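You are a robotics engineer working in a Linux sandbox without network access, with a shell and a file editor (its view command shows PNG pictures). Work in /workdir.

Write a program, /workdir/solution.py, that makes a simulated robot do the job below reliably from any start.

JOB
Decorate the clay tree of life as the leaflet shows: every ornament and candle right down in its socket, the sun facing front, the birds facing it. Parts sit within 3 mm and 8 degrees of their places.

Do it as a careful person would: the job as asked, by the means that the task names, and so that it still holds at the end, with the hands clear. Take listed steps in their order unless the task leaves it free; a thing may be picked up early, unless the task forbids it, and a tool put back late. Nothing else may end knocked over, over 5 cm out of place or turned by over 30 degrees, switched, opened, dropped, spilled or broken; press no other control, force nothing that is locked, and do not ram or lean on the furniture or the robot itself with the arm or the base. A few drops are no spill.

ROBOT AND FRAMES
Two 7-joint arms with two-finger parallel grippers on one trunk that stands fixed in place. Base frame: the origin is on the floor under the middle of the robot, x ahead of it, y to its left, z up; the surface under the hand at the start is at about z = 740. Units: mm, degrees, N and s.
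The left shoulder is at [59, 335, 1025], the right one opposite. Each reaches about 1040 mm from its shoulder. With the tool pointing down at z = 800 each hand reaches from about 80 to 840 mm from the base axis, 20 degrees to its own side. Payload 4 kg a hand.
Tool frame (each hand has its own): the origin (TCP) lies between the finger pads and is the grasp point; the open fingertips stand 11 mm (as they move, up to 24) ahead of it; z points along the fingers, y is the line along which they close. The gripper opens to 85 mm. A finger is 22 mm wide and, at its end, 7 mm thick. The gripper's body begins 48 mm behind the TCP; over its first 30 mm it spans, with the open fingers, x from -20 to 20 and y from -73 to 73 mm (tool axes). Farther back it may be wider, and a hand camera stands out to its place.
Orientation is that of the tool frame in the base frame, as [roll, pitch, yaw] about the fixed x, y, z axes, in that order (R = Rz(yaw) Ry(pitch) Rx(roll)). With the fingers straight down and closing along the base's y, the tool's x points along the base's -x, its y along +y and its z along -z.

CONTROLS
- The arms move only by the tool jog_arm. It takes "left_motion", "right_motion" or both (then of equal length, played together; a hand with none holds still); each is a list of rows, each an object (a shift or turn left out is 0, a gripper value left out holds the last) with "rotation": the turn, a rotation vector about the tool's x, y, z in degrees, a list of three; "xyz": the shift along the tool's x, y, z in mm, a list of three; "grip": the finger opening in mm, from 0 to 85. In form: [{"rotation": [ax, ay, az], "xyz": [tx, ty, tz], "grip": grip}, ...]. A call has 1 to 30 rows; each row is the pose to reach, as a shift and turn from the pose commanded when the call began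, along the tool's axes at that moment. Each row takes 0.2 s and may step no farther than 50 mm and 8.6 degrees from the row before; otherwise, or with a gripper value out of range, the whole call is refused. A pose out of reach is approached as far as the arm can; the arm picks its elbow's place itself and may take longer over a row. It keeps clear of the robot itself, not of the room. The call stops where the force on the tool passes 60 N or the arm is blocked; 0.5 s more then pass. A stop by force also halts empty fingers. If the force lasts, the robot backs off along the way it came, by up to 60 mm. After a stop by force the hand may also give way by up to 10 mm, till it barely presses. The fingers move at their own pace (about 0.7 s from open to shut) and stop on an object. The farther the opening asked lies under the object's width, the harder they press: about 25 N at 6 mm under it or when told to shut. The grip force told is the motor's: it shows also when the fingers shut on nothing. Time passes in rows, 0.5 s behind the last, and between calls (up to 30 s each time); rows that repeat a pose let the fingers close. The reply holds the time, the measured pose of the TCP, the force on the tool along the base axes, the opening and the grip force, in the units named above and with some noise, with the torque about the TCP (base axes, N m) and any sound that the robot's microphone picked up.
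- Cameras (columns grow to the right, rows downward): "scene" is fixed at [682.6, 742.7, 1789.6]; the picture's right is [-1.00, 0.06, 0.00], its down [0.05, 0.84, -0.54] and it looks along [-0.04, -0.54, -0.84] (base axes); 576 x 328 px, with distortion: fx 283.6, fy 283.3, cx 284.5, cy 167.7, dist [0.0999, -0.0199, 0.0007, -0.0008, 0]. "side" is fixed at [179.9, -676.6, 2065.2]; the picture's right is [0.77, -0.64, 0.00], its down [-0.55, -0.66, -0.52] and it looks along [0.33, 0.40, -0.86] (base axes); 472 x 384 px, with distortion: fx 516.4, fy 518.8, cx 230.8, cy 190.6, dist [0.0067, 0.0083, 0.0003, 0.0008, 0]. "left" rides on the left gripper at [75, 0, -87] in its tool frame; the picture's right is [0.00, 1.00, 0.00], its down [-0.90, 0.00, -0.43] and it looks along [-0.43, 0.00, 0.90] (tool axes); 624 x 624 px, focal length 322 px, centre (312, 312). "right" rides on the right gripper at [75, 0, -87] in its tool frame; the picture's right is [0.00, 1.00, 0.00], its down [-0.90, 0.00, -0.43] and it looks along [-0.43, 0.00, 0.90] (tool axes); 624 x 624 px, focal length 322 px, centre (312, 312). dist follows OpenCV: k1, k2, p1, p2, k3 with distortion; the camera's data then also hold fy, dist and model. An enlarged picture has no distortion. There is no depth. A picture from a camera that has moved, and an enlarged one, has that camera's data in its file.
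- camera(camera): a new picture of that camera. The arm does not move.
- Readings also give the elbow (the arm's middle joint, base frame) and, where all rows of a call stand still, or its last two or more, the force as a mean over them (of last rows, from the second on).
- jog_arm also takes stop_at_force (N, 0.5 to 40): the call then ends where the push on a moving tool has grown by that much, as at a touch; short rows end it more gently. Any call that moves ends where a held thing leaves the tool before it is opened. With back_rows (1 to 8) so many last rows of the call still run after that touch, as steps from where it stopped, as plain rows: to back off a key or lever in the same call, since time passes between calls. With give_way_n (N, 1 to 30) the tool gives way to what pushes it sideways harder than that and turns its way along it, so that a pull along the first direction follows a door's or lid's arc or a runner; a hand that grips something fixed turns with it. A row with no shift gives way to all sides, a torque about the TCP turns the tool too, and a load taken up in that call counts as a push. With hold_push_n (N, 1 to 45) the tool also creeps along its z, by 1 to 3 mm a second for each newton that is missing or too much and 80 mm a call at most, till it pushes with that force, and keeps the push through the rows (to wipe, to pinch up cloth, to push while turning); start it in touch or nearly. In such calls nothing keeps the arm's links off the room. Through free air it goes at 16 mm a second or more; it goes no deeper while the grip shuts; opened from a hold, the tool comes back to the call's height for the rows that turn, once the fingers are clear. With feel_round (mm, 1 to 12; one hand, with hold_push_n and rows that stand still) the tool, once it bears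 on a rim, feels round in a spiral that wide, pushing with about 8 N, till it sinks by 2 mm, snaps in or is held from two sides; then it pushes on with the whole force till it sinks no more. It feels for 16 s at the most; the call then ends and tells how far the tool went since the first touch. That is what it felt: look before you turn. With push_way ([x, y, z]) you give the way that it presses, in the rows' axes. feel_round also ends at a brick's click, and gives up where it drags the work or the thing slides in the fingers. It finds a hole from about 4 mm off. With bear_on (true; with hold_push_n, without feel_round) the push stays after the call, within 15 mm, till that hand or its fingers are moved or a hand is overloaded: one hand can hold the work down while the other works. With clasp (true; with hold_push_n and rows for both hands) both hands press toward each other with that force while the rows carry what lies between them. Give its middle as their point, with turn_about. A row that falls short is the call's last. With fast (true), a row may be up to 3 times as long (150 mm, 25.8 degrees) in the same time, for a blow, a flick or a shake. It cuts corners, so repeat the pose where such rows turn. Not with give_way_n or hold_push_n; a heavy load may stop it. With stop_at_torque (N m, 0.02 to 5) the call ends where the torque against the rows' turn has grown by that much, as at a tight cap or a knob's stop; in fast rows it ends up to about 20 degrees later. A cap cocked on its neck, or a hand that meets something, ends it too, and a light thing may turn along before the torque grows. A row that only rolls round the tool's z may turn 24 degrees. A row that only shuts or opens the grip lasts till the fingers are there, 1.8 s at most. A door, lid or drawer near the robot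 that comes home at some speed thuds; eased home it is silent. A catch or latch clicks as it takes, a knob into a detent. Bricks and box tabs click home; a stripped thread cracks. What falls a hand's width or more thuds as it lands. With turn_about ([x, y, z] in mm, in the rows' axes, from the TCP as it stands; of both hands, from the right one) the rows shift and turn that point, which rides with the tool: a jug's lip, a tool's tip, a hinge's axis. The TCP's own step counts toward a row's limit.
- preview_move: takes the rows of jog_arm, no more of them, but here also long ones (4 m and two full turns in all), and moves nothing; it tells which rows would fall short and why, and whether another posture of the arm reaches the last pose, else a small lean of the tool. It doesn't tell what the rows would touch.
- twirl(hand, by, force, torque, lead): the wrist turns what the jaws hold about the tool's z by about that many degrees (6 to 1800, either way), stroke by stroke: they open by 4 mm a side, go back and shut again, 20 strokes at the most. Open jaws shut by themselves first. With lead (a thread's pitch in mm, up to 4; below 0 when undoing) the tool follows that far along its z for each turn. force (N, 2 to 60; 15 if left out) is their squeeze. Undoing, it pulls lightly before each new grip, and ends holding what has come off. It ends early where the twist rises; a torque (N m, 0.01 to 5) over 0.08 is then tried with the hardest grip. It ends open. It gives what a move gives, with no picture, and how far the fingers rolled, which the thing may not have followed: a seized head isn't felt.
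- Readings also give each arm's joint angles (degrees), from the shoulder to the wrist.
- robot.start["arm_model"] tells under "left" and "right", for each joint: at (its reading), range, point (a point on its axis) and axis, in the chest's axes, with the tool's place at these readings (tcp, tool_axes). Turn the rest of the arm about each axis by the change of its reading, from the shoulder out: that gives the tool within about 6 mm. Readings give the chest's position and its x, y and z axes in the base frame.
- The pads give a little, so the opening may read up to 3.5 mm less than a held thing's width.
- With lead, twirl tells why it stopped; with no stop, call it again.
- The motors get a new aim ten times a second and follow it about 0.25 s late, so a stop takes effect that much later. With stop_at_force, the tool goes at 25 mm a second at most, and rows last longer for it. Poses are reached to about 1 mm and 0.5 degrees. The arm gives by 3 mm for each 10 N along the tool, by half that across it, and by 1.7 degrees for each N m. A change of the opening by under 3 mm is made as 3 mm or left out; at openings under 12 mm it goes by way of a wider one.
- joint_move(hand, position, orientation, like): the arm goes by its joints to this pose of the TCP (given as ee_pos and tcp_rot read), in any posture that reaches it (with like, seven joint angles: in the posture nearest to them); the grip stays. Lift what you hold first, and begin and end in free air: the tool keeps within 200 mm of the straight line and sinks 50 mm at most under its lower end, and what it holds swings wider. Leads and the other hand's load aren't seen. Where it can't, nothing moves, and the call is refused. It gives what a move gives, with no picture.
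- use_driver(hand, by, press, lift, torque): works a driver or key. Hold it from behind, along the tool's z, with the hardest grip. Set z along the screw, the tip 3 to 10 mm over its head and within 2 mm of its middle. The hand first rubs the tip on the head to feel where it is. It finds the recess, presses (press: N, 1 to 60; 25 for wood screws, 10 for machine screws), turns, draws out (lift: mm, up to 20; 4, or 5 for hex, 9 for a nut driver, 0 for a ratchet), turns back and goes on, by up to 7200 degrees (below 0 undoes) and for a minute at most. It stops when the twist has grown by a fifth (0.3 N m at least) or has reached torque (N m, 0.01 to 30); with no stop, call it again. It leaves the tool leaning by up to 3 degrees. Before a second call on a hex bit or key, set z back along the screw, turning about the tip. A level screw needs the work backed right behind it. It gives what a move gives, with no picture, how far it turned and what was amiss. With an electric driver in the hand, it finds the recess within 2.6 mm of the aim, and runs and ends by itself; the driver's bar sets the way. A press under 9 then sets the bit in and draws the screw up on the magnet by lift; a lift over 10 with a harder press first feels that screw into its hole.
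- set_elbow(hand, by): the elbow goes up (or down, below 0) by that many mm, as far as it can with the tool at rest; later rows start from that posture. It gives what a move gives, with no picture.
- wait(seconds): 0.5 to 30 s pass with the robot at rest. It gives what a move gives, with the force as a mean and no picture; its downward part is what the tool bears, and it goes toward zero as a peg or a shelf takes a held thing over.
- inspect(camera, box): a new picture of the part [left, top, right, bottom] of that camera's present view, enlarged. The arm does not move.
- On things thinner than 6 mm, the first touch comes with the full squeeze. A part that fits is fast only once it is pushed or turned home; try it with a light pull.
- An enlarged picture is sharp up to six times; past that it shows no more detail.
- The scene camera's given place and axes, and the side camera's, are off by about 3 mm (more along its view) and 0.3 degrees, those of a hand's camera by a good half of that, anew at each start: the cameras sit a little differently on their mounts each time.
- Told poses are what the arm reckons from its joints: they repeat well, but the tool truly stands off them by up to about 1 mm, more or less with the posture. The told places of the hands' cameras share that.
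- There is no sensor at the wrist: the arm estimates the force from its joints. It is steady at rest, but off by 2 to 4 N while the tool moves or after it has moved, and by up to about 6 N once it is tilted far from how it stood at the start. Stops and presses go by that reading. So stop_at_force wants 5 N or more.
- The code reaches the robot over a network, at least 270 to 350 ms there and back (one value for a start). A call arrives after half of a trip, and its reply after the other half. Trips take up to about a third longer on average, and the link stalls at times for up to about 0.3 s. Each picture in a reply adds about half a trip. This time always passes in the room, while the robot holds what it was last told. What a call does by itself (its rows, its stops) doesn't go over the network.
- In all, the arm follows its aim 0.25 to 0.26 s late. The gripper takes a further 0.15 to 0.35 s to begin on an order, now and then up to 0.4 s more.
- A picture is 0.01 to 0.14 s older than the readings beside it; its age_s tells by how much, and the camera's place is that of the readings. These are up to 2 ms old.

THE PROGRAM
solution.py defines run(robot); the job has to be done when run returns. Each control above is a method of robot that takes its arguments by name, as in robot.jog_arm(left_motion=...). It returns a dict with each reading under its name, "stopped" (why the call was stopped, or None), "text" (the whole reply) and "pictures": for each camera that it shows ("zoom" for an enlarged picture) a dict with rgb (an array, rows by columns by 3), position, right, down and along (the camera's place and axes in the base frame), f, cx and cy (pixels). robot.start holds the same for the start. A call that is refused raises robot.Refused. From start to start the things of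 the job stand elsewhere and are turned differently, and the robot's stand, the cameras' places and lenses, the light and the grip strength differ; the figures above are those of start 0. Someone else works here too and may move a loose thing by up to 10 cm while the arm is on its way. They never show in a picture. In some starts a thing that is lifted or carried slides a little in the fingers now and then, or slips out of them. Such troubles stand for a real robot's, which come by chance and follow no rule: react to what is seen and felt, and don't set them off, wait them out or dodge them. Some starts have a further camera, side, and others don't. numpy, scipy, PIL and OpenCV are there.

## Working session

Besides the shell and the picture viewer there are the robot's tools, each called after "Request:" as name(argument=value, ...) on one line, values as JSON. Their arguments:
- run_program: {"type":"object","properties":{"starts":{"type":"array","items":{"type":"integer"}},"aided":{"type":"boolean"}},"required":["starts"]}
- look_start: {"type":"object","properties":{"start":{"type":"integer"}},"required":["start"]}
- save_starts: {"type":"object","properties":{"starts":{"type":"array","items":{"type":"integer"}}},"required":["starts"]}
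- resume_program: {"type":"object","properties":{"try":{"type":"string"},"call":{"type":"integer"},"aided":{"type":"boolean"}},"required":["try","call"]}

Start 0 reads:
t: 0.0
left_ee_pos: [497.7, 217.9, 1014.2]
left_tcp_rot: [-180.0, 0.0, -179.9]
left_contact_force: [0.0, 0.0, 0.0]
left_ft_torque: [0.0, 0.0, 0.0]
left_grip_width: 85.2
left_grip_force: 0.0
left_joint angles: [-12.1, 26.3, -40.3, 85.1, 17.3, 74.8, 150.1]
left_elbow: [237.0, 375.0, 1404.3]
right_ee_pos: [425.9, -173.7, 1117.1]
right_tcp_rot: [-180.0, 0.0, -180.0]
right_contact_force: [0.0, 0.0, 0.0]
right_ft_torque: [0.0, 0.0, 0.0]
right_grip_width: 85.2
right_grip_force: 0.0
right_joint angles: [-4.4, 14.7, -36.9, 79.4, 8.8, 88.8, 148.2]
right_elbow: [161.9, -345.0, 1432.9]
chest position: [-0.0, -0.1, 1024.7]
chest axes: [[1.0, 0.0, 0.0], [0.0, 1.0, 0.0], [0.0, 0.0, 1.0]]
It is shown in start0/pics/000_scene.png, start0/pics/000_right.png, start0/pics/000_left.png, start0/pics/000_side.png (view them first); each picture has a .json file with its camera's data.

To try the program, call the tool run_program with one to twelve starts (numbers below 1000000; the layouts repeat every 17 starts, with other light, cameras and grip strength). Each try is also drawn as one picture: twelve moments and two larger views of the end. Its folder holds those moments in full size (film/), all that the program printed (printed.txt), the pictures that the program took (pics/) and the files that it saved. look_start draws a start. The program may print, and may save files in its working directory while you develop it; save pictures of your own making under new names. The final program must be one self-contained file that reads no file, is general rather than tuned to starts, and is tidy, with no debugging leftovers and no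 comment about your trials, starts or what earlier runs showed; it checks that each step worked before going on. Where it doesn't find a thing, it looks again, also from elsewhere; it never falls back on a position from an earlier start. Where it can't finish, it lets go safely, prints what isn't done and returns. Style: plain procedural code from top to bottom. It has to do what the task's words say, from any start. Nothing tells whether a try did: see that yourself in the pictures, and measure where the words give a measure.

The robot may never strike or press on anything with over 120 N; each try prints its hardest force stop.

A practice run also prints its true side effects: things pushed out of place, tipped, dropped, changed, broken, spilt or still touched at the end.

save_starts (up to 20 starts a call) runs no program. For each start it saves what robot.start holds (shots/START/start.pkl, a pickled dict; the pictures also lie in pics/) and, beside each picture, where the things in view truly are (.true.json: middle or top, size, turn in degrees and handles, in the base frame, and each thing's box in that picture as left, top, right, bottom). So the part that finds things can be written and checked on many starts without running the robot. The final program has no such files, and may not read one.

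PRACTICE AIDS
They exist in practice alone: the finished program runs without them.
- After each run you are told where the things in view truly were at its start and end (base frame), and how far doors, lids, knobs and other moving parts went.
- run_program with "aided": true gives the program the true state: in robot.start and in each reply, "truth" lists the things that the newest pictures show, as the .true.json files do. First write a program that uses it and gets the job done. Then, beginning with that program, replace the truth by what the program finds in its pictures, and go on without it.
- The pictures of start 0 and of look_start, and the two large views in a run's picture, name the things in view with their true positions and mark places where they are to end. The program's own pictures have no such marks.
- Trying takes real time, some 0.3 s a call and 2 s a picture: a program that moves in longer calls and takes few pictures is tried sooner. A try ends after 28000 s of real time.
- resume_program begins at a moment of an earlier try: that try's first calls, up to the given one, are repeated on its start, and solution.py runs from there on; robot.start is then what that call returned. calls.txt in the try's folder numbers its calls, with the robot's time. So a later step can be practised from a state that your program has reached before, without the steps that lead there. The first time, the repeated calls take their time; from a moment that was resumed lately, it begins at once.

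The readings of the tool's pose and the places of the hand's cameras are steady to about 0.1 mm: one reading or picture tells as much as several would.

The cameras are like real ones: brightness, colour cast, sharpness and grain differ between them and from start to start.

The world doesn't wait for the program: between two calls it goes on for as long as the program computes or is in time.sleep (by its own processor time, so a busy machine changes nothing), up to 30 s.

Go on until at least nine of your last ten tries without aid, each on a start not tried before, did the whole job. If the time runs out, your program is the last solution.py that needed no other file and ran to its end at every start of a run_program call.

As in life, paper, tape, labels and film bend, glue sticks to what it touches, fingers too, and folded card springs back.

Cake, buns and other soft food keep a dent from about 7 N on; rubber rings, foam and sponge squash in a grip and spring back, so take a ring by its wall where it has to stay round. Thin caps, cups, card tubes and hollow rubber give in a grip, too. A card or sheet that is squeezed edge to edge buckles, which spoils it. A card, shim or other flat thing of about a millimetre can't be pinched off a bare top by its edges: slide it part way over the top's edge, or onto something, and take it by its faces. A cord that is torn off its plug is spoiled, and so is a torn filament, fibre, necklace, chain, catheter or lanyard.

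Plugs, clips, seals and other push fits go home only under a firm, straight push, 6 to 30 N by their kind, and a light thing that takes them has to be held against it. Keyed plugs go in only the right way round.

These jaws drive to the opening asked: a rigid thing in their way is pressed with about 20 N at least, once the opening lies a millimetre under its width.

```bash
cd /workdir; ls -laR . | head -50; cat start0/pics/*.json; nproc; free -g; python3 -V
```

```text
.:
total 16
drwxr-xr-x  4 agent agent 4096 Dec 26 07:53 .
drwxr-xr-x 22 root  root  4096 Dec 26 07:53 ..
drwxr-xr-x  2 agent agent 4096 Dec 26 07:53 pics
drwxr-xr-x  3 agent agent 4096 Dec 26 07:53 start0

./pics:
total 8
drwxr-xr-x 2 agent agent 4096 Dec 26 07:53 .
drwxr-xr-x 4 agent agent 4096 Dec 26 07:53 ..

./start0:
total 12
drwxr-xr-x 3 agent agent 4096 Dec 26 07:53 .
drwxr-xr-x 4 agent agent 4096 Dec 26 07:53 ..
drwxr-xr-x 2 agent agent 4096 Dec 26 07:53 pics

./start0/pics:
total 1648
drwxr-xr-x 2 agent agent   4096 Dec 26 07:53 .
drwxr-xr-x 3 agent agent   4096 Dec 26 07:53 ..
-rw-r--r-- 1 agent agent    194 Jan  1  1970 000_left.json
-rw-r--r-- 1 agent agent 557432 Jan  1  1970 000_left.png
-rw-r--r-- 1 agent agent    189 Jan  1  1970 000_right.json
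-rw-r--r-- 1 agent agent 525117 Jan  1  1970 000_right.png
-rw-r--r-- 1 agent agent    274 Jan  1  1970 000_scene.json
-rw-r--r-- 1 agent agent 286817 Jan  1  1970 000_scene.png
-rw-r--r-- 1 agent agent    273 Jan  1  1970 000_side.json
-rw-r--r-- 1 agent agent 279496 Jan  1  1970 000_side.png
{"position": [422.6, 217.3, 1101.1], "right": [-0.0024, 1.0, -0.0006], "down": [0.9024, 0.0024, 0.4308], "along": [0.4308, 0.0004, -0.9024], "f": 322.4, "cx": 312.0, "cy": 312.0, "age_s": 0.039}{"position": [351.7, -174.0, 1204.6], "right": [-0.001, 1.0, 0.0001], "down": [0.9029, 0.0008, 0.43], "along": [0.43, 0.0005, -0.9029], "f": 322.4, "cx": 312.0, "cy": 312.0, "age_s": 0.052}{"position": [682.6, 742.7, 1789.6], "right": [-0.9979, 0.0648, 0.0], "down": [0.0545, 0.8397, -0.5404], "along": [-0.035, -0.5392, -0.8414], "f": 283.6, "cx": 284.5, "cy": 167.7, "fy": 283.3, "dist": [0.0999, -0.0199, 0.0007, -0.0008, 0], "model": "radial", "age_s": 0.054}{"position": [179.9, -676.6, 2065.2], "right": [0.7666, -0.6421, 0.0], "down": [-0.549, -0.6555, -0.5185], "along": [0.3329, 0.3975, -0.8551], "f": 516.4, "cx": 230.8, "cy": 190.6, "fy": 518.8, "dist": [0.0067, 0.0083, 0.0003, 0.0008, 0], "model": "radial", "age_s": 0.049}2
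               total        used        free      shared  buff/cache   available
Mem:               3           0           3           0           0           3
Swap:              0           0           0
Python 3.13.15
```

View /workdir/start0/pics/000_scene.png

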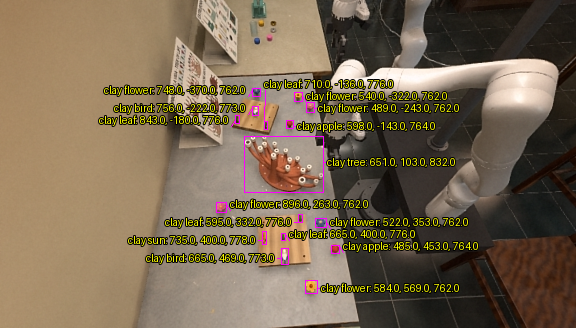

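View /workdir/start0/pics/000_right.png

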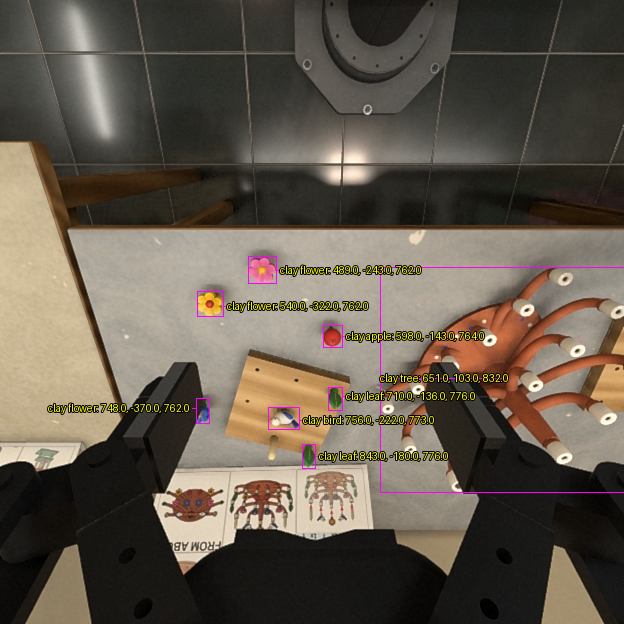

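View /workdir/start0/pics/000_left.png

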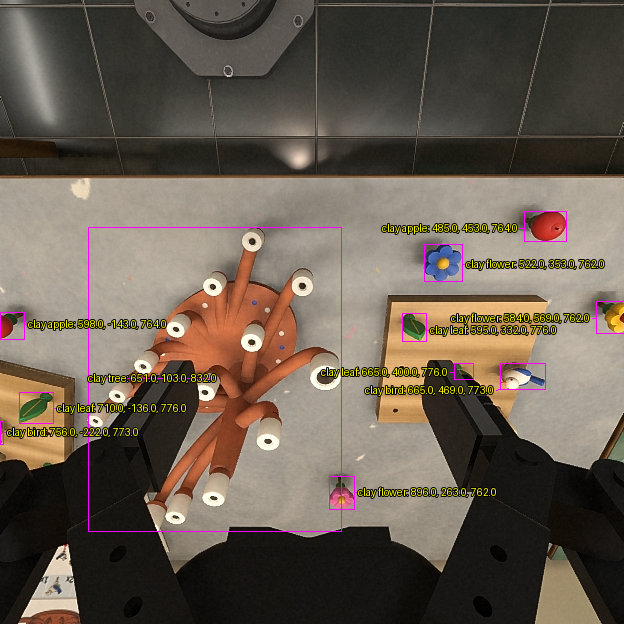

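View /workdir/start0/pics/000_side.png

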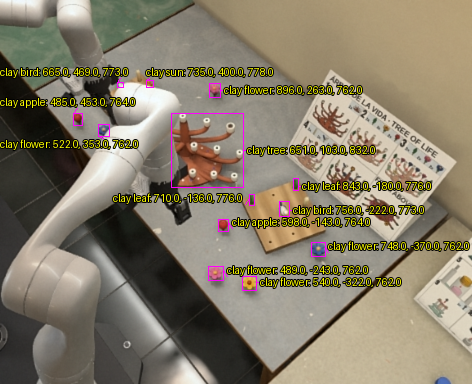

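Request:
save_starts(starts=[0,1,2,3,4,5,6,7,8,9,10,11,12,13,14,15,16])

```text
shots/0: start.pkl, pics/000_scene.true.json, pics/000_right.true.json, pics/000_left.true.json, pics/000_side.true.json
shots/1: start.pkl, pics/000_scene.true.json, pics/000_right.true.json, pics/000_left.true.json, pics/000_side.true.json
shots/2: start.pkl, pics/000_scene.true.json, pics/000_right.true.json, pics/000_left.true.json, pics/000_side.true.json
shots/3: start.pkl, pics/000_scene.true.json, pics/000_right.true.json, pics/000_left.true.json, pics/000_side.true.json
shots/4: start.pkl, pics/000_scene.true.json, pics/000_right.true.json, pics/000_left.true.json, pics/000_side.true.json
shots/5: start.pkl, pics/000_scene.true.json, pics/000_right.true.json, pics/000_left.true.json, pics/000_side.true.json
shots/6: start.pkl, pics/000_scene.true.json, pics/000_right.true.json, pics/000_left.true.json, pics/000_side.true.json
shots/7: start.pkl, pics/000_scene.true.json, pics/000_right.true.json, pics/000_left.true.json, pics/000_side.true.json
shots/8: start.pkl, pics/000_scene.true.json, pics/000_right.true.json, pics/000_left.true.json, pics/000_side.true.json
shots/9: start.pkl, pics/000_scene.true.json, pics/000_right.true.json, pics/000_left.true.json, pics/000_side.true.json
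shots/10: start.pkl, pics/000_scene.true.json, pics/000_right.true.json, pics/000_left.true.json, pics/000_side.true.json
shots/11: start.pkl, pics/000_scene.true.json, pics/000_right.true.json, pics/000_left.true.json, pics/000_side.true.json
shots/12: start.pkl, pics/000_scene.true.json, pics/000_right.true.json, pics/000_left.true.json, pics/000_side.true.json
shots/13: start.pkl, pics/000_scene.true.json, pics/000_right.true.json, pics/000_left.true.json, pics/000_side.true.json
shots/14: start.pkl, pics/000_scene.true.json, pics/000_right.true.json, pics/000_left.true.json, pics/000_side.true.json
shots/15: start.pkl, pics/000_scene.true.json, pics/000_right.true.json, pics/000_left.true.json, pics/000_side.true.json
shots/16: start.pkl, pics/000_scene.true.json, pics/000_right.true.json, pics/000_left.true.json, pics/000_side.true.json
```

Request:
look_start(start=1)

```text
t: 0.0
left_ee_pos: [415.8, 195.9, 1104.6]
left_tcp_rot: [180.0, 0.0, 180.0]
left_contact_force: [0.0, 0.0, 0.0]
left_ft_torque: [0.0, 0.0, 0.0]
left_grip_width: 85.3
left_grip_force: 0.1
left_joint angles: [2.3, 10.4, -22.3, 85.0, 3.9, 85.4, 155.3]
left_elbow: [134.1, 333.1, 1439.1]
right_ee_pos: [433.3, -151.7, 1108.4]
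right_tcp_rot: [-179.9, -0.1, -179.9]
right_contact_force: [0.0, 0.0, 0.0]
right_ft_torque: [0.0, 0.0, 0.0]
right_grip_width: 85.3
right_grip_force: 0.1
right_joint angles: [1.4, 16.8, -33.6, 78.1, 9.2, 88.0, 145.9]
right_elbow: [178.0, -334.2, 1428.8]
chest position: [0.0, -0.1, 1024.6]
chest axes: [[1.0, -0.0002, 0.0], [0.0002, 1.0, 0.0], [0.0, 0.0, 1.0]]
pictures: runs/002_start1/pics/000_scene.png, runs/002_start1/pics/000_right.png, runs/002_start1/pics/000_left.png, runs/002_start1/pics/000_side.png
```

```bash
cd /workdir; cat shots/0/pics/000_scene.true.json; echo; cat shots/0/pics/000_left.true.json; echo; python3 -c "
import pickle
d=pickle.load(open('shots/0/start.pkl','rb'))
for k,v in d.items():
    if k=='pictures':
        for c,p in v.items(): print(c,{a:(b if a!='rgb' else b.shape) for a,b in p.items()})
    else: print(k,v)
"; ls shots/*/pics | head -30; pip list 2>/dev/null
```

```text
{"time_s": 0.0, "things": [{"name": "clay tree", "centre": [651.0, 103.0, 832.0], "size": [351.0, 160.0, 185.0], "yaw": -44.0, "tilt": 0, "foot_top_z": [740.0, 925.0], "box": [244, 136, 323, 192]}, {"name": "clay apple", "centre": [485.0, 453.0, 764.0], "size": [29.0, 29.0, 48.0], "yaw": -21.0, "tilt": 0, "foot_top_z": [740.0, 788.0], "box": [331, 245, 339, 253]}, {"name": "clay apple", "centre": [598.0, -143.0, 764.0], "size": [29.0, 29.0, 48.0], "yaw": -3.0, "tilt": 0, "foot_top_z": [740.0, 788.0], "box": [286, 120, 293, 128]}, {"name": "clay flower", "centre": [584.0, 569.0, 762.0], "size": [37.0, 37.0, 45.0], "yaw": -52.0, "tilt": 0, "foot_top_z": [740.0, 785.0], "box": [305, 280, 317, 293]}, {"name": "clay flower", "centre": [540.0, -322.0, 762.0], "size": [37.0, 37.0, 45.0], "yaw": 21.0, "tilt": 0, "foot_top_z": [740.0, 785.0], "box": [294, 92, 302, 101]}, {"name":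 "clay leaf", "centre": [595.0, 332.0, 776.0], "size": [24.0, 15.0, 61.0], "yaw": -90.0, "tilt": 0, "foot_top_z": [746.0, 807.0], "box": [298, 214, 302, 222]}, {"name": "clay leaf", "centre": [710.0, -136.0, 776.0], "size": [24.0, 15.0, 61.0], "yaw": -108.0, "tilt": 0, "foot_top_z": [746.0, 807.0], "box": [264, 121, 267, 129]}, {"name": "clay flower", "centre": [522.0, 353.0, 762.0], "size": [37.0, 37.0, 45.0], "yaw": -91.0, "tilt": 0, "foot_top_z": [740.0, 785.0], "box": [315, 218, 326, 227]}, {"name": "clay flower", "centre": [748.0, -370.0, 762.0], "size": [37.0, 37.0, 45.0], "yaw": -39.0, "tilt": 0, "foot_top_z": [740.0, 785.0], "box": [252, 88, 260, 96]}, {"name": "clay flower", "centre": [896.0, 263.0, 762.0], "size": [37.0, 37.0, 45.0], "yaw": -53.0, "tilt": 0, "foot_top_z": [740.0, 785.0], "box": [216, 202, 226, 212]}, {"name": "clay flower", "centre": [489.0, -243.0, 762.0], "size": [37.0, 37.0, 45.0], "yaw": -51.0, "tilt": 0, "foot_top_z": [740.0, 785.0], "box": [306, 102, 314, 112]}, {"name": "clay leaf", "centre": [665.0, 400.0, 776.0], "size": [24.0, 15.0, 61.0], "yaw": -90.0, "tilt": 0, "foot_top_z": [746.0, 807.0], "box": [281, 233, 285, 240]}, {"name": "clay leaf", "centre": [843.0, -180.0, 776.0], "size": [24.0, 15.0, 61.0], "yaw": -108.0, "tilt": 0, "foot_top_z": [746.0, 807.0], "box": [235, 115, 239, 123]}, {"name": "clay sun", "centre": [735.0, 400.0, 778.0], "size": [44.0, 15.0, 65.0], "yaw": -90.0, "tilt": 0, "foot_top_z": [746.0, 811.0], "box": [262, 231, 266, 244]}, {"name": "clay bird", "centre": [665.0, 469.0, 773.0], "size": [56.0, 21.0, 53.0], "yaw": -90.0, "tilt": 0, "foot_top_z": [746.0, 799.0], "box": [281, 248, 288, 264]}, {"name": "clay bird", "centre": [756.0, -222.0, 773.0], "size": [56.0, 21.0, 53.0], "yaw": -108.0, "tilt": 0, "foot_top_z":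 [746.0, 799.0], "box": [252, 106, 258, 115]}]}
{"time_s": 0.0, "things": [{"name": "clay tree", "centre": [651.0, 103.0, 832.0], "size": [351.0, 160.0, 185.0], "yaw": -44.0, "tilt": 0, "foot_top_z": [740.0, 925.0], "box": [88, 227, 341, 531]}, {"name": "clay apple", "centre": [485.0, 453.0, 764.0], "size": [29.0, 29.0, 48.0], "yaw": -21.0, "tilt": 0, "foot_top_z": [740.0, 788.0], "box": [524, 211, 566, 241]}, {"name": "clay apple", "centre": [598.0, -143.0, 764.0], "size": [29.0, 29.0, 48.0], "yaw": -3.0, "tilt": 0, "foot_top_z": [740.0, 788.0], "box": [0, 312, 24, 339]}, {"name": "clay flower", "centre": [584.0, 569.0, 762.0], "size": [37.0, 37.0, 45.0], "yaw": -52.0, "tilt": 0, "foot_top_z": [740.0, 785.0], "box": [596, 301, 624, 333]}, {"name": "clay flower", "centre": [540.0, -322.0, 762.0], "size": [37.0, 37.0, 45.0], "yaw": 21.0, "tilt": 0, "foot_top_z": [740.0, 785.0]}, {"name": "clay leaf", "centre": [595.0, 332.0, 776.0], "size": [24.0, 15.0, 61.0], "yaw": -90.0, "tilt": 0, "foot_top_z": [746.0, 807.0], "box": [402, 313, 426, 341]}, {"name": "clay leaf", "centre": [710.0, -136.0, 776.0], "size": [24.0, 15.0, 61.0], "yaw": -108.0, "tilt": 0, "foot_top_z": [746.0, 807.0], "box": [19, 392, 53, 423]}, {"name": "clay flower", "centre": [522.0, 353.0, 762.0], "size": [37.0, 37.0, 45.0], "yaw": -91.0, "tilt": 0, "foot_top_z": [740.0, 785.0], "box": [424, 244, 462, 281]}, {"name": "clay flower", "centre": [748.0, -370.0, 762.0], "size": [37.0, 37.0, 45.0], "yaw": -39.0, "tilt": 0, "foot_top_z": [740.0, 785.0]}, {"name": "clay flower", "centre": [896.0, 263.0, 762.0], "size": [37.0, 37.0, 45.0], "yaw": -53.0, "tilt": 0, "foot_top_z": [740.0, 785.0], "box": [329, 476, 354, 509]}, {"name": "clay flower", "centre": [489.0, -243.0, 762.0], "size": [37.0, 37.0, 45.0], "yaw":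 -51.0, "tilt": 0, "foot_top_z": [740.0, 785.0]}, {"name": "clay leaf", "centre": [665.0, 400.0, 776.0], "size": [24.0, 15.0, 61.0], "yaw": -90.0, "tilt": 0, "foot_top_z": [746.0, 807.0], "box": [454, 363, 473, 379]}, {"name": "clay leaf", "centre": [843.0, -180.0, 776.0], "size": [24.0, 15.0, 61.0], "yaw": -108.0, "tilt": 0, "foot_top_z": [746.0, 807.0]}, {"name": "clay sun", "centre": [735.0, 400.0, 778.0], "size": [44.0, 15.0, 65.0], "yaw": -90.0, "tilt": 0, "foot_top_z": [746.0, 811.0]}, {"name": "clay bird", "centre": [665.0, 469.0, 773.0], "size": [56.0, 21.0, 53.0], "yaw": -90.0, "tilt": 0, "foot_top_z": [746.0, 799.0], "box": [500, 363, 545, 389]}, {"name": "clay bird", "centre": [756.0, -222.0, 773.0], "size": [56.0, 21.0, 53.0], "yaw": -108.0, "tilt": 0, "foot_top_z": [746.0, 799.0], "box": [0, 421, 3, 444]}]}
stopped None
text t: 0.0
left_ee_pos: [497.7, 217.9, 1014.2]
left_tcp_rot: [-180.0, 0.0, -179.9]
left_contact_force: [0.0, 0.0, 0.0]
left_ft_torque: [0.0, 0.0, 0.0]
left_grip_width: 85.2
left_grip_force: 0.0
left_joint angles: [-12.1, 26.3, -40.3, 85.1, 17.3, 74.8, 150.1]
left_elbow: [237.0, 375.0, 1404.3]
right_ee_pos: [425.9, -173.7, 1117.1]
right_tcp_rot: [-180.0, 0.0, -180.0]
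right_contact_force: [0.0, 0.0, 0.0]
right_ft_torque: [0.0, 0.0, 0.0]
right_grip_width: 85.2
right_grip_force: 0.0
right_joint angles: [-4.4, 14.7, -36.9, 79.4, 8.8, 88.8, 148.2]
right_elbow: [161.9, -345.0, 1432.9]
chest position: [-0.0, -0.1, 1024.7]
chest axes: [[1.0, 0.0, 0.0], [0.0, 1.0, 0.0], [0.0, 0.0, 1.0]]
t 0.0
left_ee_pos [497.7, 217.9, 1014.2]
left_tcp_rot [-180.0, 0.0, -179.9]
left_contact_force [0.0, 0.0, 0.0]
left_ft_torque [0.0, 0.0, 0.0]
left_grip_width 85.2
left_grip_force 0.0
left_joint angles [-12.1, 26.3, -40.3, 85.1, 17.3, 74.8, 150.1]
left_elbow [237.0, 375.0, 1404.3]
right_ee_pos [425.9, -173.7, 1117.1]
right_tcp_rot [-180.0, 0.0, -180.0]
right_contact_force [0.0, 0.0, 0.0]
right_ft_torque [0.0, 0.0, 0.0]
right_grip_width 85.2
right_grip_force 0.0
right_joint angles [-4.4, 14.7, -36.9, 79.4, 8.8, 88.8, 148.2]
right_elbow [161.9, -345.0, 1432.9]
chest position [-0.0, -0.1, 1024.7]
chest axes [[1.0, 0.0, 0.0], [0.0, 1.0, 0.0], [0.0, 0.0, 1.0]]
scene {'position': array([ 682.6,  742.7, 1789.6]), 'right': array([-0.9979,  0.0648,  0.    ]), 'down': array([ 0.0545,  0.8397, -0.5404]), 'along': array([-0.035 , -0.5392, -0.8414]), 'f': 283.6, 'cx': 284.5, 'cy': 167.7, 'fy': 283.3, 'dist': array([ 0.0999, -0.0199,  0.0007, -0.0008,  0.    ]), 'model': 'radial', 'age_s': 0.054, 'rgb': (328, 576, 3)}
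right {'position': array([ 351.7, -174. , 1204.6]), 'right': array([-1.e-03,  1.e+00,  1.e-04]), 'down': array([9.029e-01, 8.000e-04, 4.300e-01]), 'along': array([ 4.300e-01,  5.000e-04, -9.029e-01]), 'f': 322.4, 'cx': 312.0, 'cy': 312.0, 'age_s': 0.052, 'rgb': (624, 624, 3)}
left {'position': array([ 422.6,  217.3, 1101.1]), 'right': array([-2.4e-03,  1.0e+00, -6.0e-04]), 'down': array([0.9024, 0.0024, 0.4308]), 'along': array([ 4.308e-01,  4.000e-04, -9.024e-01]), 'f': 322.4, 'cx': 312.0, 'cy': 312.0, 'age_s': 0.039, 'rgb': (624, 624, 3)}
side {'position': array([ 179.9, -676.6, 2065.2]), 'right': array([ 0.7666, -0.6421,  0.    ]), 'down': array([-0.549 , -0.6555, -0.5185]), 'along': array([ 0.3329,  0.3975, -0.8551]), 'f': 516.4, 'cx': 230.8, 'cy': 190.6, 'fy': 518.8, 'dist': array([0.0067, 0.0083, 0.0003, 0.0008, 0.    ]), 'model': 'radial', 'age_s': 0.049, 'rgb': (384, 472, 3)}
arm_model {'left': {'at': [-12.09, 26.31, -40.34, 85.15, 17.26, 74.83, 150.11], 'range': [[-175.0, 175.0], [-126.0, 126.0], [-175.0, 175.0], [2.0, 145.0], [-175.0, 175.0], [-117.0, 117.0], [-175.0, 175.0]], 'point': [[60.0, 330.0, -128.4], [58.9, 335.3, 0.0], [148.7, 361.0, 188.6], [237.3, 375.0, 379.0], [409.2, 269.4, 326.5], [497.9, 218.4, 298.9], [497.9, 218.1, 131.4]], 'axis': [[0.0, 0.0, -1.0], [-0.2094, 0.9778, 0.0], [0.4333, 0.0928, 0.8964], [0.4078, 0.8668, -0.2869], [0.8375, -0.4803, -0.2608], [0.4974, 0.8675, -0.0004], [0.0006, -0.0008, -1.0]], 'slides': [False, False, False, False, False, False, False], 'tcp': [498.0, 218.0, -10.6], 'tool_axes': [[-1.0, -0.0011, -0.0006], [-0.0011, 1.0, -0.0008], [0.0006, -0.0008, -1.0]]}, 'right': {'at': [-4.44, 14.69, -36.91, 79.44, 8.75, 88.76, 148.22], 'range': [[-175.0, 175.0], [-126.0, 126.0], [-175.0, 175.0], [2.0, 145.0], [-175.0, 175.0],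 [-117.0, 117.0], [-175.0, 175.0]], 'point': [[60.0, -330.0, -128.4], [59.6, -335.4, 0.0], [112.3, -345.8, 203.5], [162.2, -344.6, 408.0], [336.1, -229.6, 404.3], [426.0, -173.7, 402.0], [425.8, -173.5, 234.5]], 'axis': [[0.0, 0.0, 1.0], [0.0774, 0.997, 0.0], [-0.2528, 0.0196, -0.9673], [-0.5173, 0.8421, 0.1523], [-0.8501, -0.5262, 0.0221], [-0.5263, 0.8503, 0.0002], [0.0005, 0.0001, 1.0]], 'slides': [False, False, False, False, False, False, False], 'tcp': [425.8, -173.6, 92.5], 'tool_axes': [[-1.0, 0.0004, 0.0005], [0.0004, 1.0, -0.0001], [-0.0005, -0.0001, -1.0]]}}
shots/0/pics:
000_left.json
000_left.png
000_left.true.json
000_right.json
000_right.png
000_right.true.json
000_scene.json
000_scene.png
000_scene.true.json
000_side.json
000_side.png
000_side.true.json

shots/1/pics:
000_left.json
000_left.png
000_left.true.json
000_right.json
000_right.png
000_right.true.json
000_scene.json
000_scene.png
000_scene.true.json
000_side.json
000_side.png
000_side.true.json

shots/10/pics:
000_left.json
```

View /workdir/runs/002_start1/pics/000_scene.png

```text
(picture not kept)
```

View /workdir/runs/002_start1/pics/000_left.png

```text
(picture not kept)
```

```bash
cd /workdir; mkdir -p dev; cat > dev/mont.py <<'E'
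import pickle,cv2,numpy as np,json
ims=[]
for s in range(17):
    d=pickle.load(open(f'shots/{s}/start.pkl','rb'))
    p=d['pictures']['scene']
    print(s,list(d['pictures']),p['rgb'].shape,p['position'],p['f'],d['left_ee_pos'],d['right_ee_pos'],d['chest position'], d['pictures']['left']['rgb'].shape, d['pictures']['left']['f'])
    im=cv2.resize(p['rgb'][:,:,::-1],(576,328)).copy()
    cv2.putText(im,str(s),(5,20),0,0.7,(0,255,255),2)
    ims.append(im)
    th={}
    for c in d['pictures']:
        for t in json.load(open(f'shots/{s}/pics/000_{c}.true.json'))['things']:
            th[(t['name'],tuple(t['centre']))]=t
    for t in th.values():
        if t['name'] in('clay tree',) or 'clay' not in t['name']: print('   ',t)
    print('   ',len(th))
ims.append(np.zeros_like(ims[0]))
for k in range(2):
    m=np.vstack([np.hstack(ims[k*9+i*3:k*9+i*3+3]) for i in range(3)])
    cv2.imwrite(f'dev/m{k}.png',m)
E
python3 dev/mont.py; python3 -c "import cv2,scipy,numpy;print(cv2.__version__,scipy.__version__,numpy.__version__)"; python3 -c "import matplotlib"; python3 -c "import torch";python3 -c "import sklearn"; which gcc g++
```

```text
0 ['scene', 'right', 'left', 'side'] (328, 576, 3) [ 682.6  742.7 1789.6] 283.6 [497.7, 217.9, 1014.2] [425.9, -173.7, 1117.1] [-0.0, -0.1, 1024.7] (624, 624, 3) 322.4
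    {'name': 'clay tree', 'centre': [651.0, 103.0, 832.0], 'size': [351.0, 160.0, 185.0], 'yaw': -44.0, 'tilt': 0, 'foot_top_z': [740.0, 925.0], 'box': [171, 113, 243, 187]}
    16
1 ['scene', 'right', 'left', 'side'] (328, 576, 3) [ 839.4 -673.8 1581.9] 296.9 [415.8, 195.9, 1104.6] [433.3, -151.7, 1108.4] [0.0, -0.1, 1024.6] (624, 624, 3) 322.4
    {'name': 'clay tree', 'centre': [657.0, 142.0, 832.0], 'size': [351.0, 160.0, 185.0], 'yaw': 107.0, 'tilt': 0, 'foot_top_z': [740.0, 925.0], 'box': [161, 123, 272, 191]}
    16
2 ['scene', 'right', 'left', 'side'] (328, 576, 3) [ 907.2  265.2 1733.6] 300.4 [453.0, 76.0, 1040.8] [435.1, -385.1, 1119.6] [0.1, -0.0, 1024.7] (624, 624, 3) 322.4
    {'name': 'clay tree', 'centre': [599.0, -108.0, 832.0], 'size': [351.0, 160.0, 185.0], 'yaw': -99.0, 'tilt': 0, 'foot_top_z': [740.0, 925.0], 'box': [185, 156, 244, 218]}
    16
3 ['scene', 'right', 'left', 'side'] (328, 576, 3) [ 270.1 -845.  1511.2] 437.9 [448.0, 104.4, 1057.1] [404.8, -217.5, 1106.5] [-0.0, 0.1, 1024.6] (624, 624, 3) 322.4
    {'name': 'clay tree', 'centre': [681.0, -93.0, 832.0], 'size': [351.0, 160.0, 185.0], 'yaw': -165.0, 'tilt': 0, 'foot_top_z': [740.0, 925.0], 'box': [171, 157, 259, 218]}
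    16
4 ['scene', 'right', 'left', 'side'] (328, 576, 3) [ -29.  1127.6 1675.3] 440.5 [449.5, 96.8, 1073.5] [415.3, -197.6, 1075.4] [0.2, -0.2, 1024.9] (624, 624, 3) 322.4
    {'name': 'clay tree', 'centre': [637.0, -2.0, 832.0], 'size': [351.0, 160.0, 185.0], 'yaw': -144.0, 'tilt': 0, 'foot_top_z': [740.0, 925.0], 'box': [208, 122, 325, 196]}
    16
5 ['scene', 'right', 'left', 'side'] (328, 576, 3) [-102.7 1403.6 1784.7] 440.5 [408.2, 211.2, 1092.9] [530.0, -120.5, 1020.5] [0.1, -0.0, 1024.7] (624, 624, 3) 322.4
    {'name': 'clay tree', 'centre': [635.0, 125.0, 832.0], 'size': [351.0, 160.0, 185.0], 'yaw': -90.0, 'tilt': 0, 'foot_top_z': [740.0, 925.0], 'box': [211, 125, 284, 251]}
    16
6 ['scene', 'right', 'left', 'side'] (328, 576, 3) [ 890.9 -711.6 1593.4] 313.5 [513.2, 179.2, 1024.1] [481.7, -251.4, 1046.5] [0.1, -0.1, 1024.6] (624, 624, 3) 322.4
    {'name': 'clay tree', 'centre': [688.0, -6.0, 832.0], 'size': [351.0, 160.0, 185.0], 'yaw': -90.0, 'tilt': 0, 'foot_top_z': [740.0, 925.0], 'box': [184, 137, 260, 209]}
    16
7 ['scene', 'right', 'left', 'side'] (328, 576, 3) [-557.   683.5 2066.8] 440.5 [542.9, 27.2, 1088.0] [514.2, -358.8, 1022.4] [0.1, -0.1, 1025.0] (624, 624, 3) 322.4
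    {'name': 'clay tree', 'centre': [611.0, -46.0, 832.0], 'size': [351.0, 160.0, 185.0], 'yaw': -94.0, 'tilt': 0, 'foot_top_z': [740.0, 925.0], 'box': [118, 88, 219, 202]}
    16
8 ['scene', 'right', 'left', 'side'] (328, 576, 3) [ 693.   607.3 1782.7] 311.2 [432.8, 153.1, 1109.8] [473.5, -268.7, 1028.4] [-0.1, -0.1, 1024.9] (624, 624, 3) 322.4
    {'name': 'clay tree', 'centre': [535.0, 25.0, 832.0], 'size': [351.0, 160.0, 185.0], 'yaw': -90.0, 'tilt': 0, 'foot_top_z': [740.0, 925.0], 'box': [158, 124, 213, 213]}
    16
9 ['scene', 'right', 'left', 'side'] (328, 576, 3) [ 751.8  644.4 1730.4] 308.4 [477.0, 260.3, 1026.4] [437.7, -141.5, 1098.1] [-0.0, -0.0, 1024.7] (624, 624, 3) 322.4
    {'name': 'clay tree', 'centre': [535.0, 125.0, 832.0], 'size': [351.0, 160.0, 185.0], 'yaw': -90.0, 'tilt': 0, 'foot_top_z': [740.0, 925.0], 'box': [191, 113, 268, 232]}
    16
10 ['scene', 'right', 'left', 'side'] (328, 576, 3) [ 418.  -937.8 1450.1] 401.5 [453.5, 74.4, 1048.7] [451.5, -302.5, 1072.0] [0.1, -0.0, 1024.8] (624, 624, 3) 322.4
    {'name': 'clay tree', 'centre': [622.0, -86.0, 832.0], 'size': [351.0, 160.0, 185.0], 'yaw': -89.0, 'tilt': 0, 'foot_top_z': [740.0, 925.0], 'box': [173, 120, 265, 236]}
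    16
11 ['scene', 'right', 'left', 'side'] (328, 576, 3) [ 739.8 -681.5 1615.8] 336.2 [505.0, 200.9, 1056.7] [422.9, -180.4, 1120.3] [0.2, 0.1, 1024.9] (624, 624, 3) 322.4
    {'name': 'clay tree', 'centre': [553.0, 7.0, 832.0], 'size': [351.0, 160.0, 185.0], 'yaw': -95.0, 'tilt': 0, 'foot_top_z': [740.0, 925.0], 'box': [176, 147, 289, 245]}
    16
12 ['scene', 'right', 'left', 'side'] (328, 576, 3) [ 752.4 -493.5 1772.7] 280.1 [465.8, 279.4, 1071.5] [520.2, -157.8, 1027.3] [0.0, 0.0, 1024.8] (624, 624, 3) 322.4
    {'name': 'clay tree', 'centre': [627.0, 71.0, 832.0], 'size': [351.0, 160.0, 185.0], 'yaw': -89.0, 'tilt': 0, 'foot_top_z': [740.0, 925.0], 'box': [173, 102, 266, 207]}
    16
13 ['scene', 'right', 'left', 'side'] (328, 576, 3) [ 804.5 -739.8 1969.4] 437.0 [401.3, 224.5, 1115.4] [433.4, -153.6, 1071.1] [0.0, 0.0, 1024.9] (624, 624, 3) 322.4
    {'name': 'clay tree', 'centre': [617.0, 128.0, 832.0], 'size': [351.0, 160.0, 185.0], 'yaw': -78.0, 'tilt': 0, 'foot_top_z': [740.0, 925.0], 'box': [170, 133, 254, 206]}
    16
14 ['scene', 'right', 'left', 'side'] (328, 576, 3) [-233.1 1339.4 1862.7] 440.5 [433.9, 151.8, 1117.7] [491.3, -231.5, 1059.4] [0.0, 0.1, 1024.8] (624, 624, 3) 322.4
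    {'name': 'clay tree', 'centre': [583.0, 46.0, 832.0], 'size': [351.0, 160.0, 185.0], 'yaw': -103.0, 'tilt': 0, 'foot_top_z': [740.0, 925.0], 'box': [202, 117, 260, 221]}
    16
15 ['scene', 'right', 'left', 'side'] (328, 576, 3) [ 106.  -697.3 1413.5] 412.8 [509.9, 188.2, 1026.8] [428.2, -167.0, 1110.5] [-0.0, -0.1, 1024.8] (624, 624, 3) 322.4
    {'name': 'clay tree', 'centre': [546.0, 75.0, 832.0], 'size': [351.0, 160.0, 185.0], 'yaw': 17.0, 'tilt': 0, 'foot_top_z': [740.0, 925.0], 'box': [241, 123, 387, 217]}
    16
16 ['scene', 'right', 'left', 'side'] (328, 576, 3) [ 589.  -882.  1461.5] 334.9 [446.1, 110.5, 1072.0] [466.0, -280.5, 1017.0] [-0.1, 0.1, 1024.7] (624, 624, 3) 322.4
    {'name': 'clay tree', 'centre': [701.0, -22.0, 832.0], 'size': [351.0, 160.0, 185.0], 'yaw': -92.0, 'tilt': 0, 'foot_top_z': [740.0, 925.0], 'box': [149, 130, 259, 240]}
    16
4.12.0 1.16.1 2.3.5Traceback (most recent call last):
  File "<string>", line 1, in <module>
    import matplotlib
ModuleNotFoundError: No module named 'matplotlib'
Traceback (most recent call last):
  File "<string>", line 1, in <module>
    import torch
ModuleNotFoundError: No module named 'torch'
Traceback (most recent call last):
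  File "<string>", line 1, in <module>
    import sklearn
ModuleNotFoundError: No module named 'sklearn'
which: no gcc in (/usr/local/sbin:/usr/local/bin:/usr/sbin:/usr/bin:/sbin:/bin)
which: no g++ in (/usr/local/sbin:/usr/local/bin:/usr/sbin:/usr/bin:/sbin:/bin)
```

View /workdir/dev/m0.png

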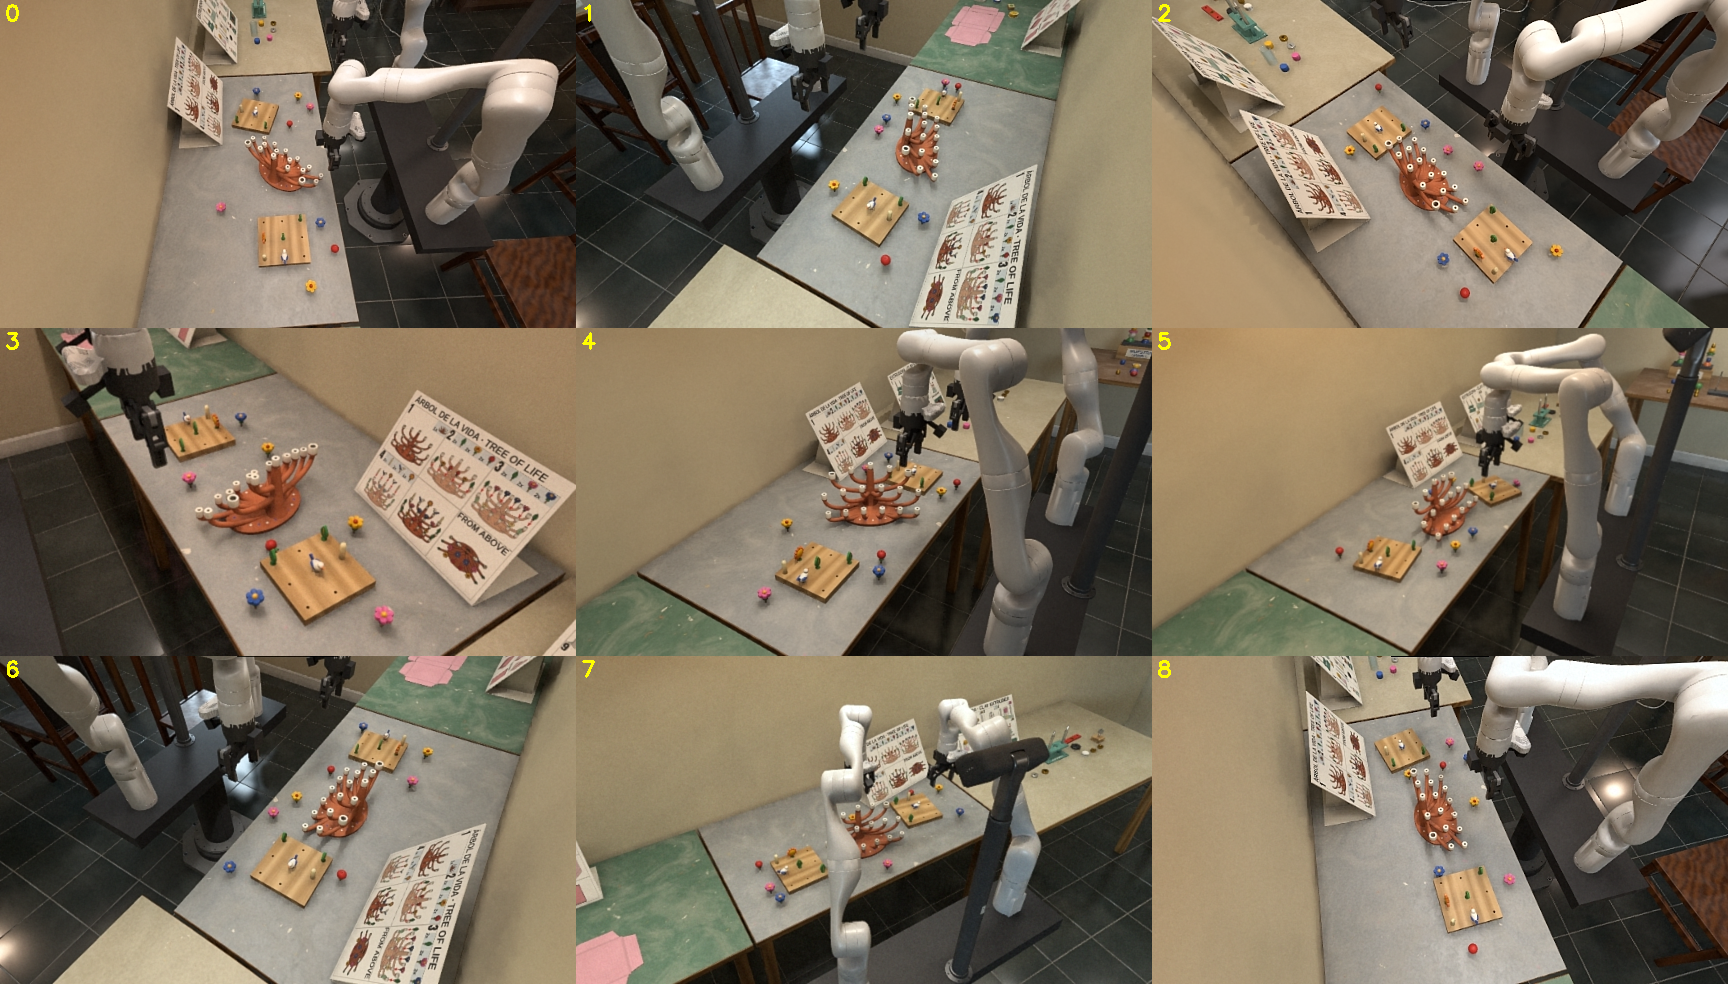

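View /workdir/dev/m1.png

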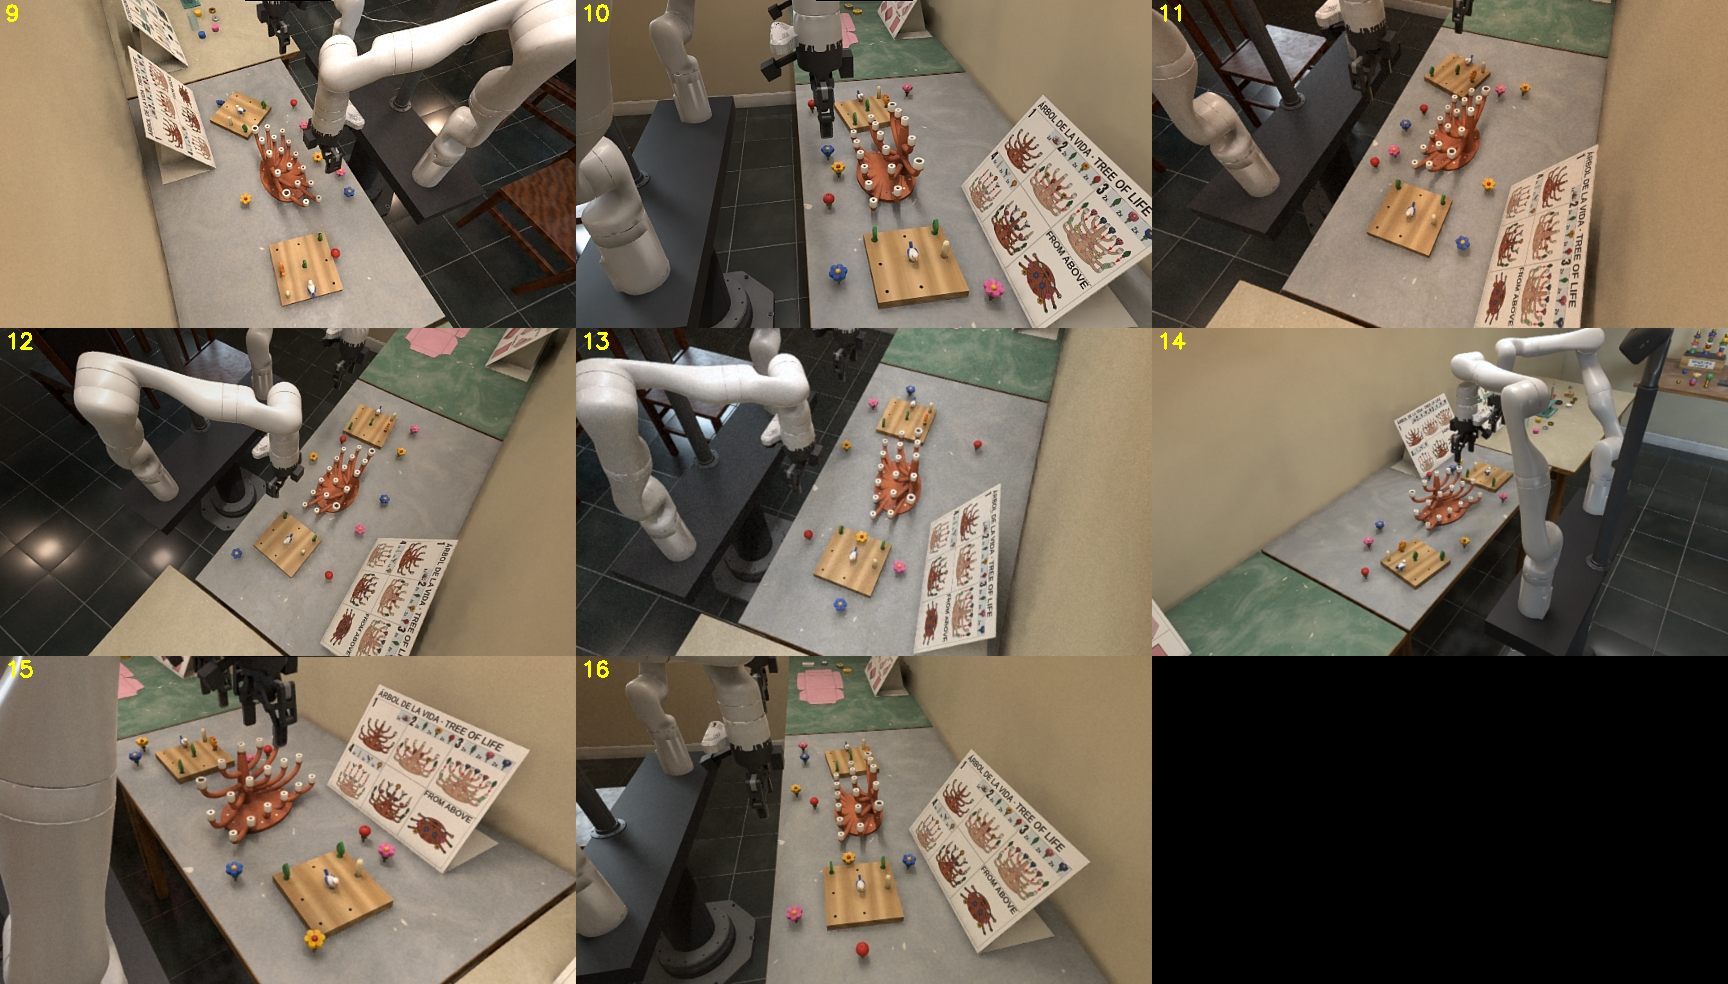

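```bash
cd /workdir; cat > dev/base.py <<'E'
import numpy as np, cv2, pickle
from scipy.spatial.transform import Rotation as Rot
S={}
def note(r):
    S['r']=r
    return r
def pose(h):
    r=S['r']
    return np.array(r[h+'_ee_pos'],float), Rot.from_euler('xyz',r[h+'_tcp_rot'],degrees=True).as_matrix()
def down(yaw,tilt=0):
    # yaw: heading of the tool's -x ; camera sits at +x
    return (Rot.from_euler('z',yaw,degrees=True)*Rot.from_euler('y',-tilt,degrees=True)).as_matrix()@np.diag([-1.,1,-1])
def move(robot,h,p,R,grip=None,step=40,**kw):
    p0,R0=S.get(h) or pose(h)
    p=np.array(p,float)
    rv=Rot.from_matrix(R0.T@R).as_rotvec(degrees=True); d=R0.T@(p-p0)
    n=int(max(1,np.ceil(np.linalg.norm(d)/step),np.ceil(np.linalg.norm(rv)/8)))
    rows=[dict(xyz=(d*(i+1)/n).tolist(),rotation=(rv*(i+1)/n).tolist()) for i in range(n)]
    if grip is not None:
        for r in rows: r['grip']=grip
    r=note(robot.jog_arm(**{h+'_motion':rows},**kw))
    S[h]=(p,R) if not r['stopped'] else None
    return r
def dump(name,o):
    pickle.dump(o,open(name+'.pkl','wb'))
E
cat dev/base.py > solution.py; cat >> solution.py <<'E'
def run(robot):
    note(robot.start)
    print(robot.start['truth'])
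    r=move(robot,'right',[720,-230,1050],down(0,25))
    print(r['text']); print(r.keys(), r['pictures'].keys())
    r=robot.camera(camera='right'); print(r['text'], r.keys(), r['pictures'].keys())
    for box in ([100,100,524,524],[150,150,330,330],[300,150,480,330],[150,300,330,480],[300,300,480,480]):
        r=robot.inspect(camera='right',box=box); print(r['text'],{k:(v if k!='rgb' else v.shape) for k,v in r['pictures']['zoom'].items()})
    r=robot.inspect(camera='side',box=[290,60,472,240])
    r=move(robot,'left',[651,103,1100],down(0,0))
    r=robot.inspect(camera='left',box=[150,100,480,430])
    r=move(robot,'left',[665,400,900],down(0,0))
    r=robot.inspect(camera='left',box=[150,100,480,430])
E
```

```text
(no output)
```

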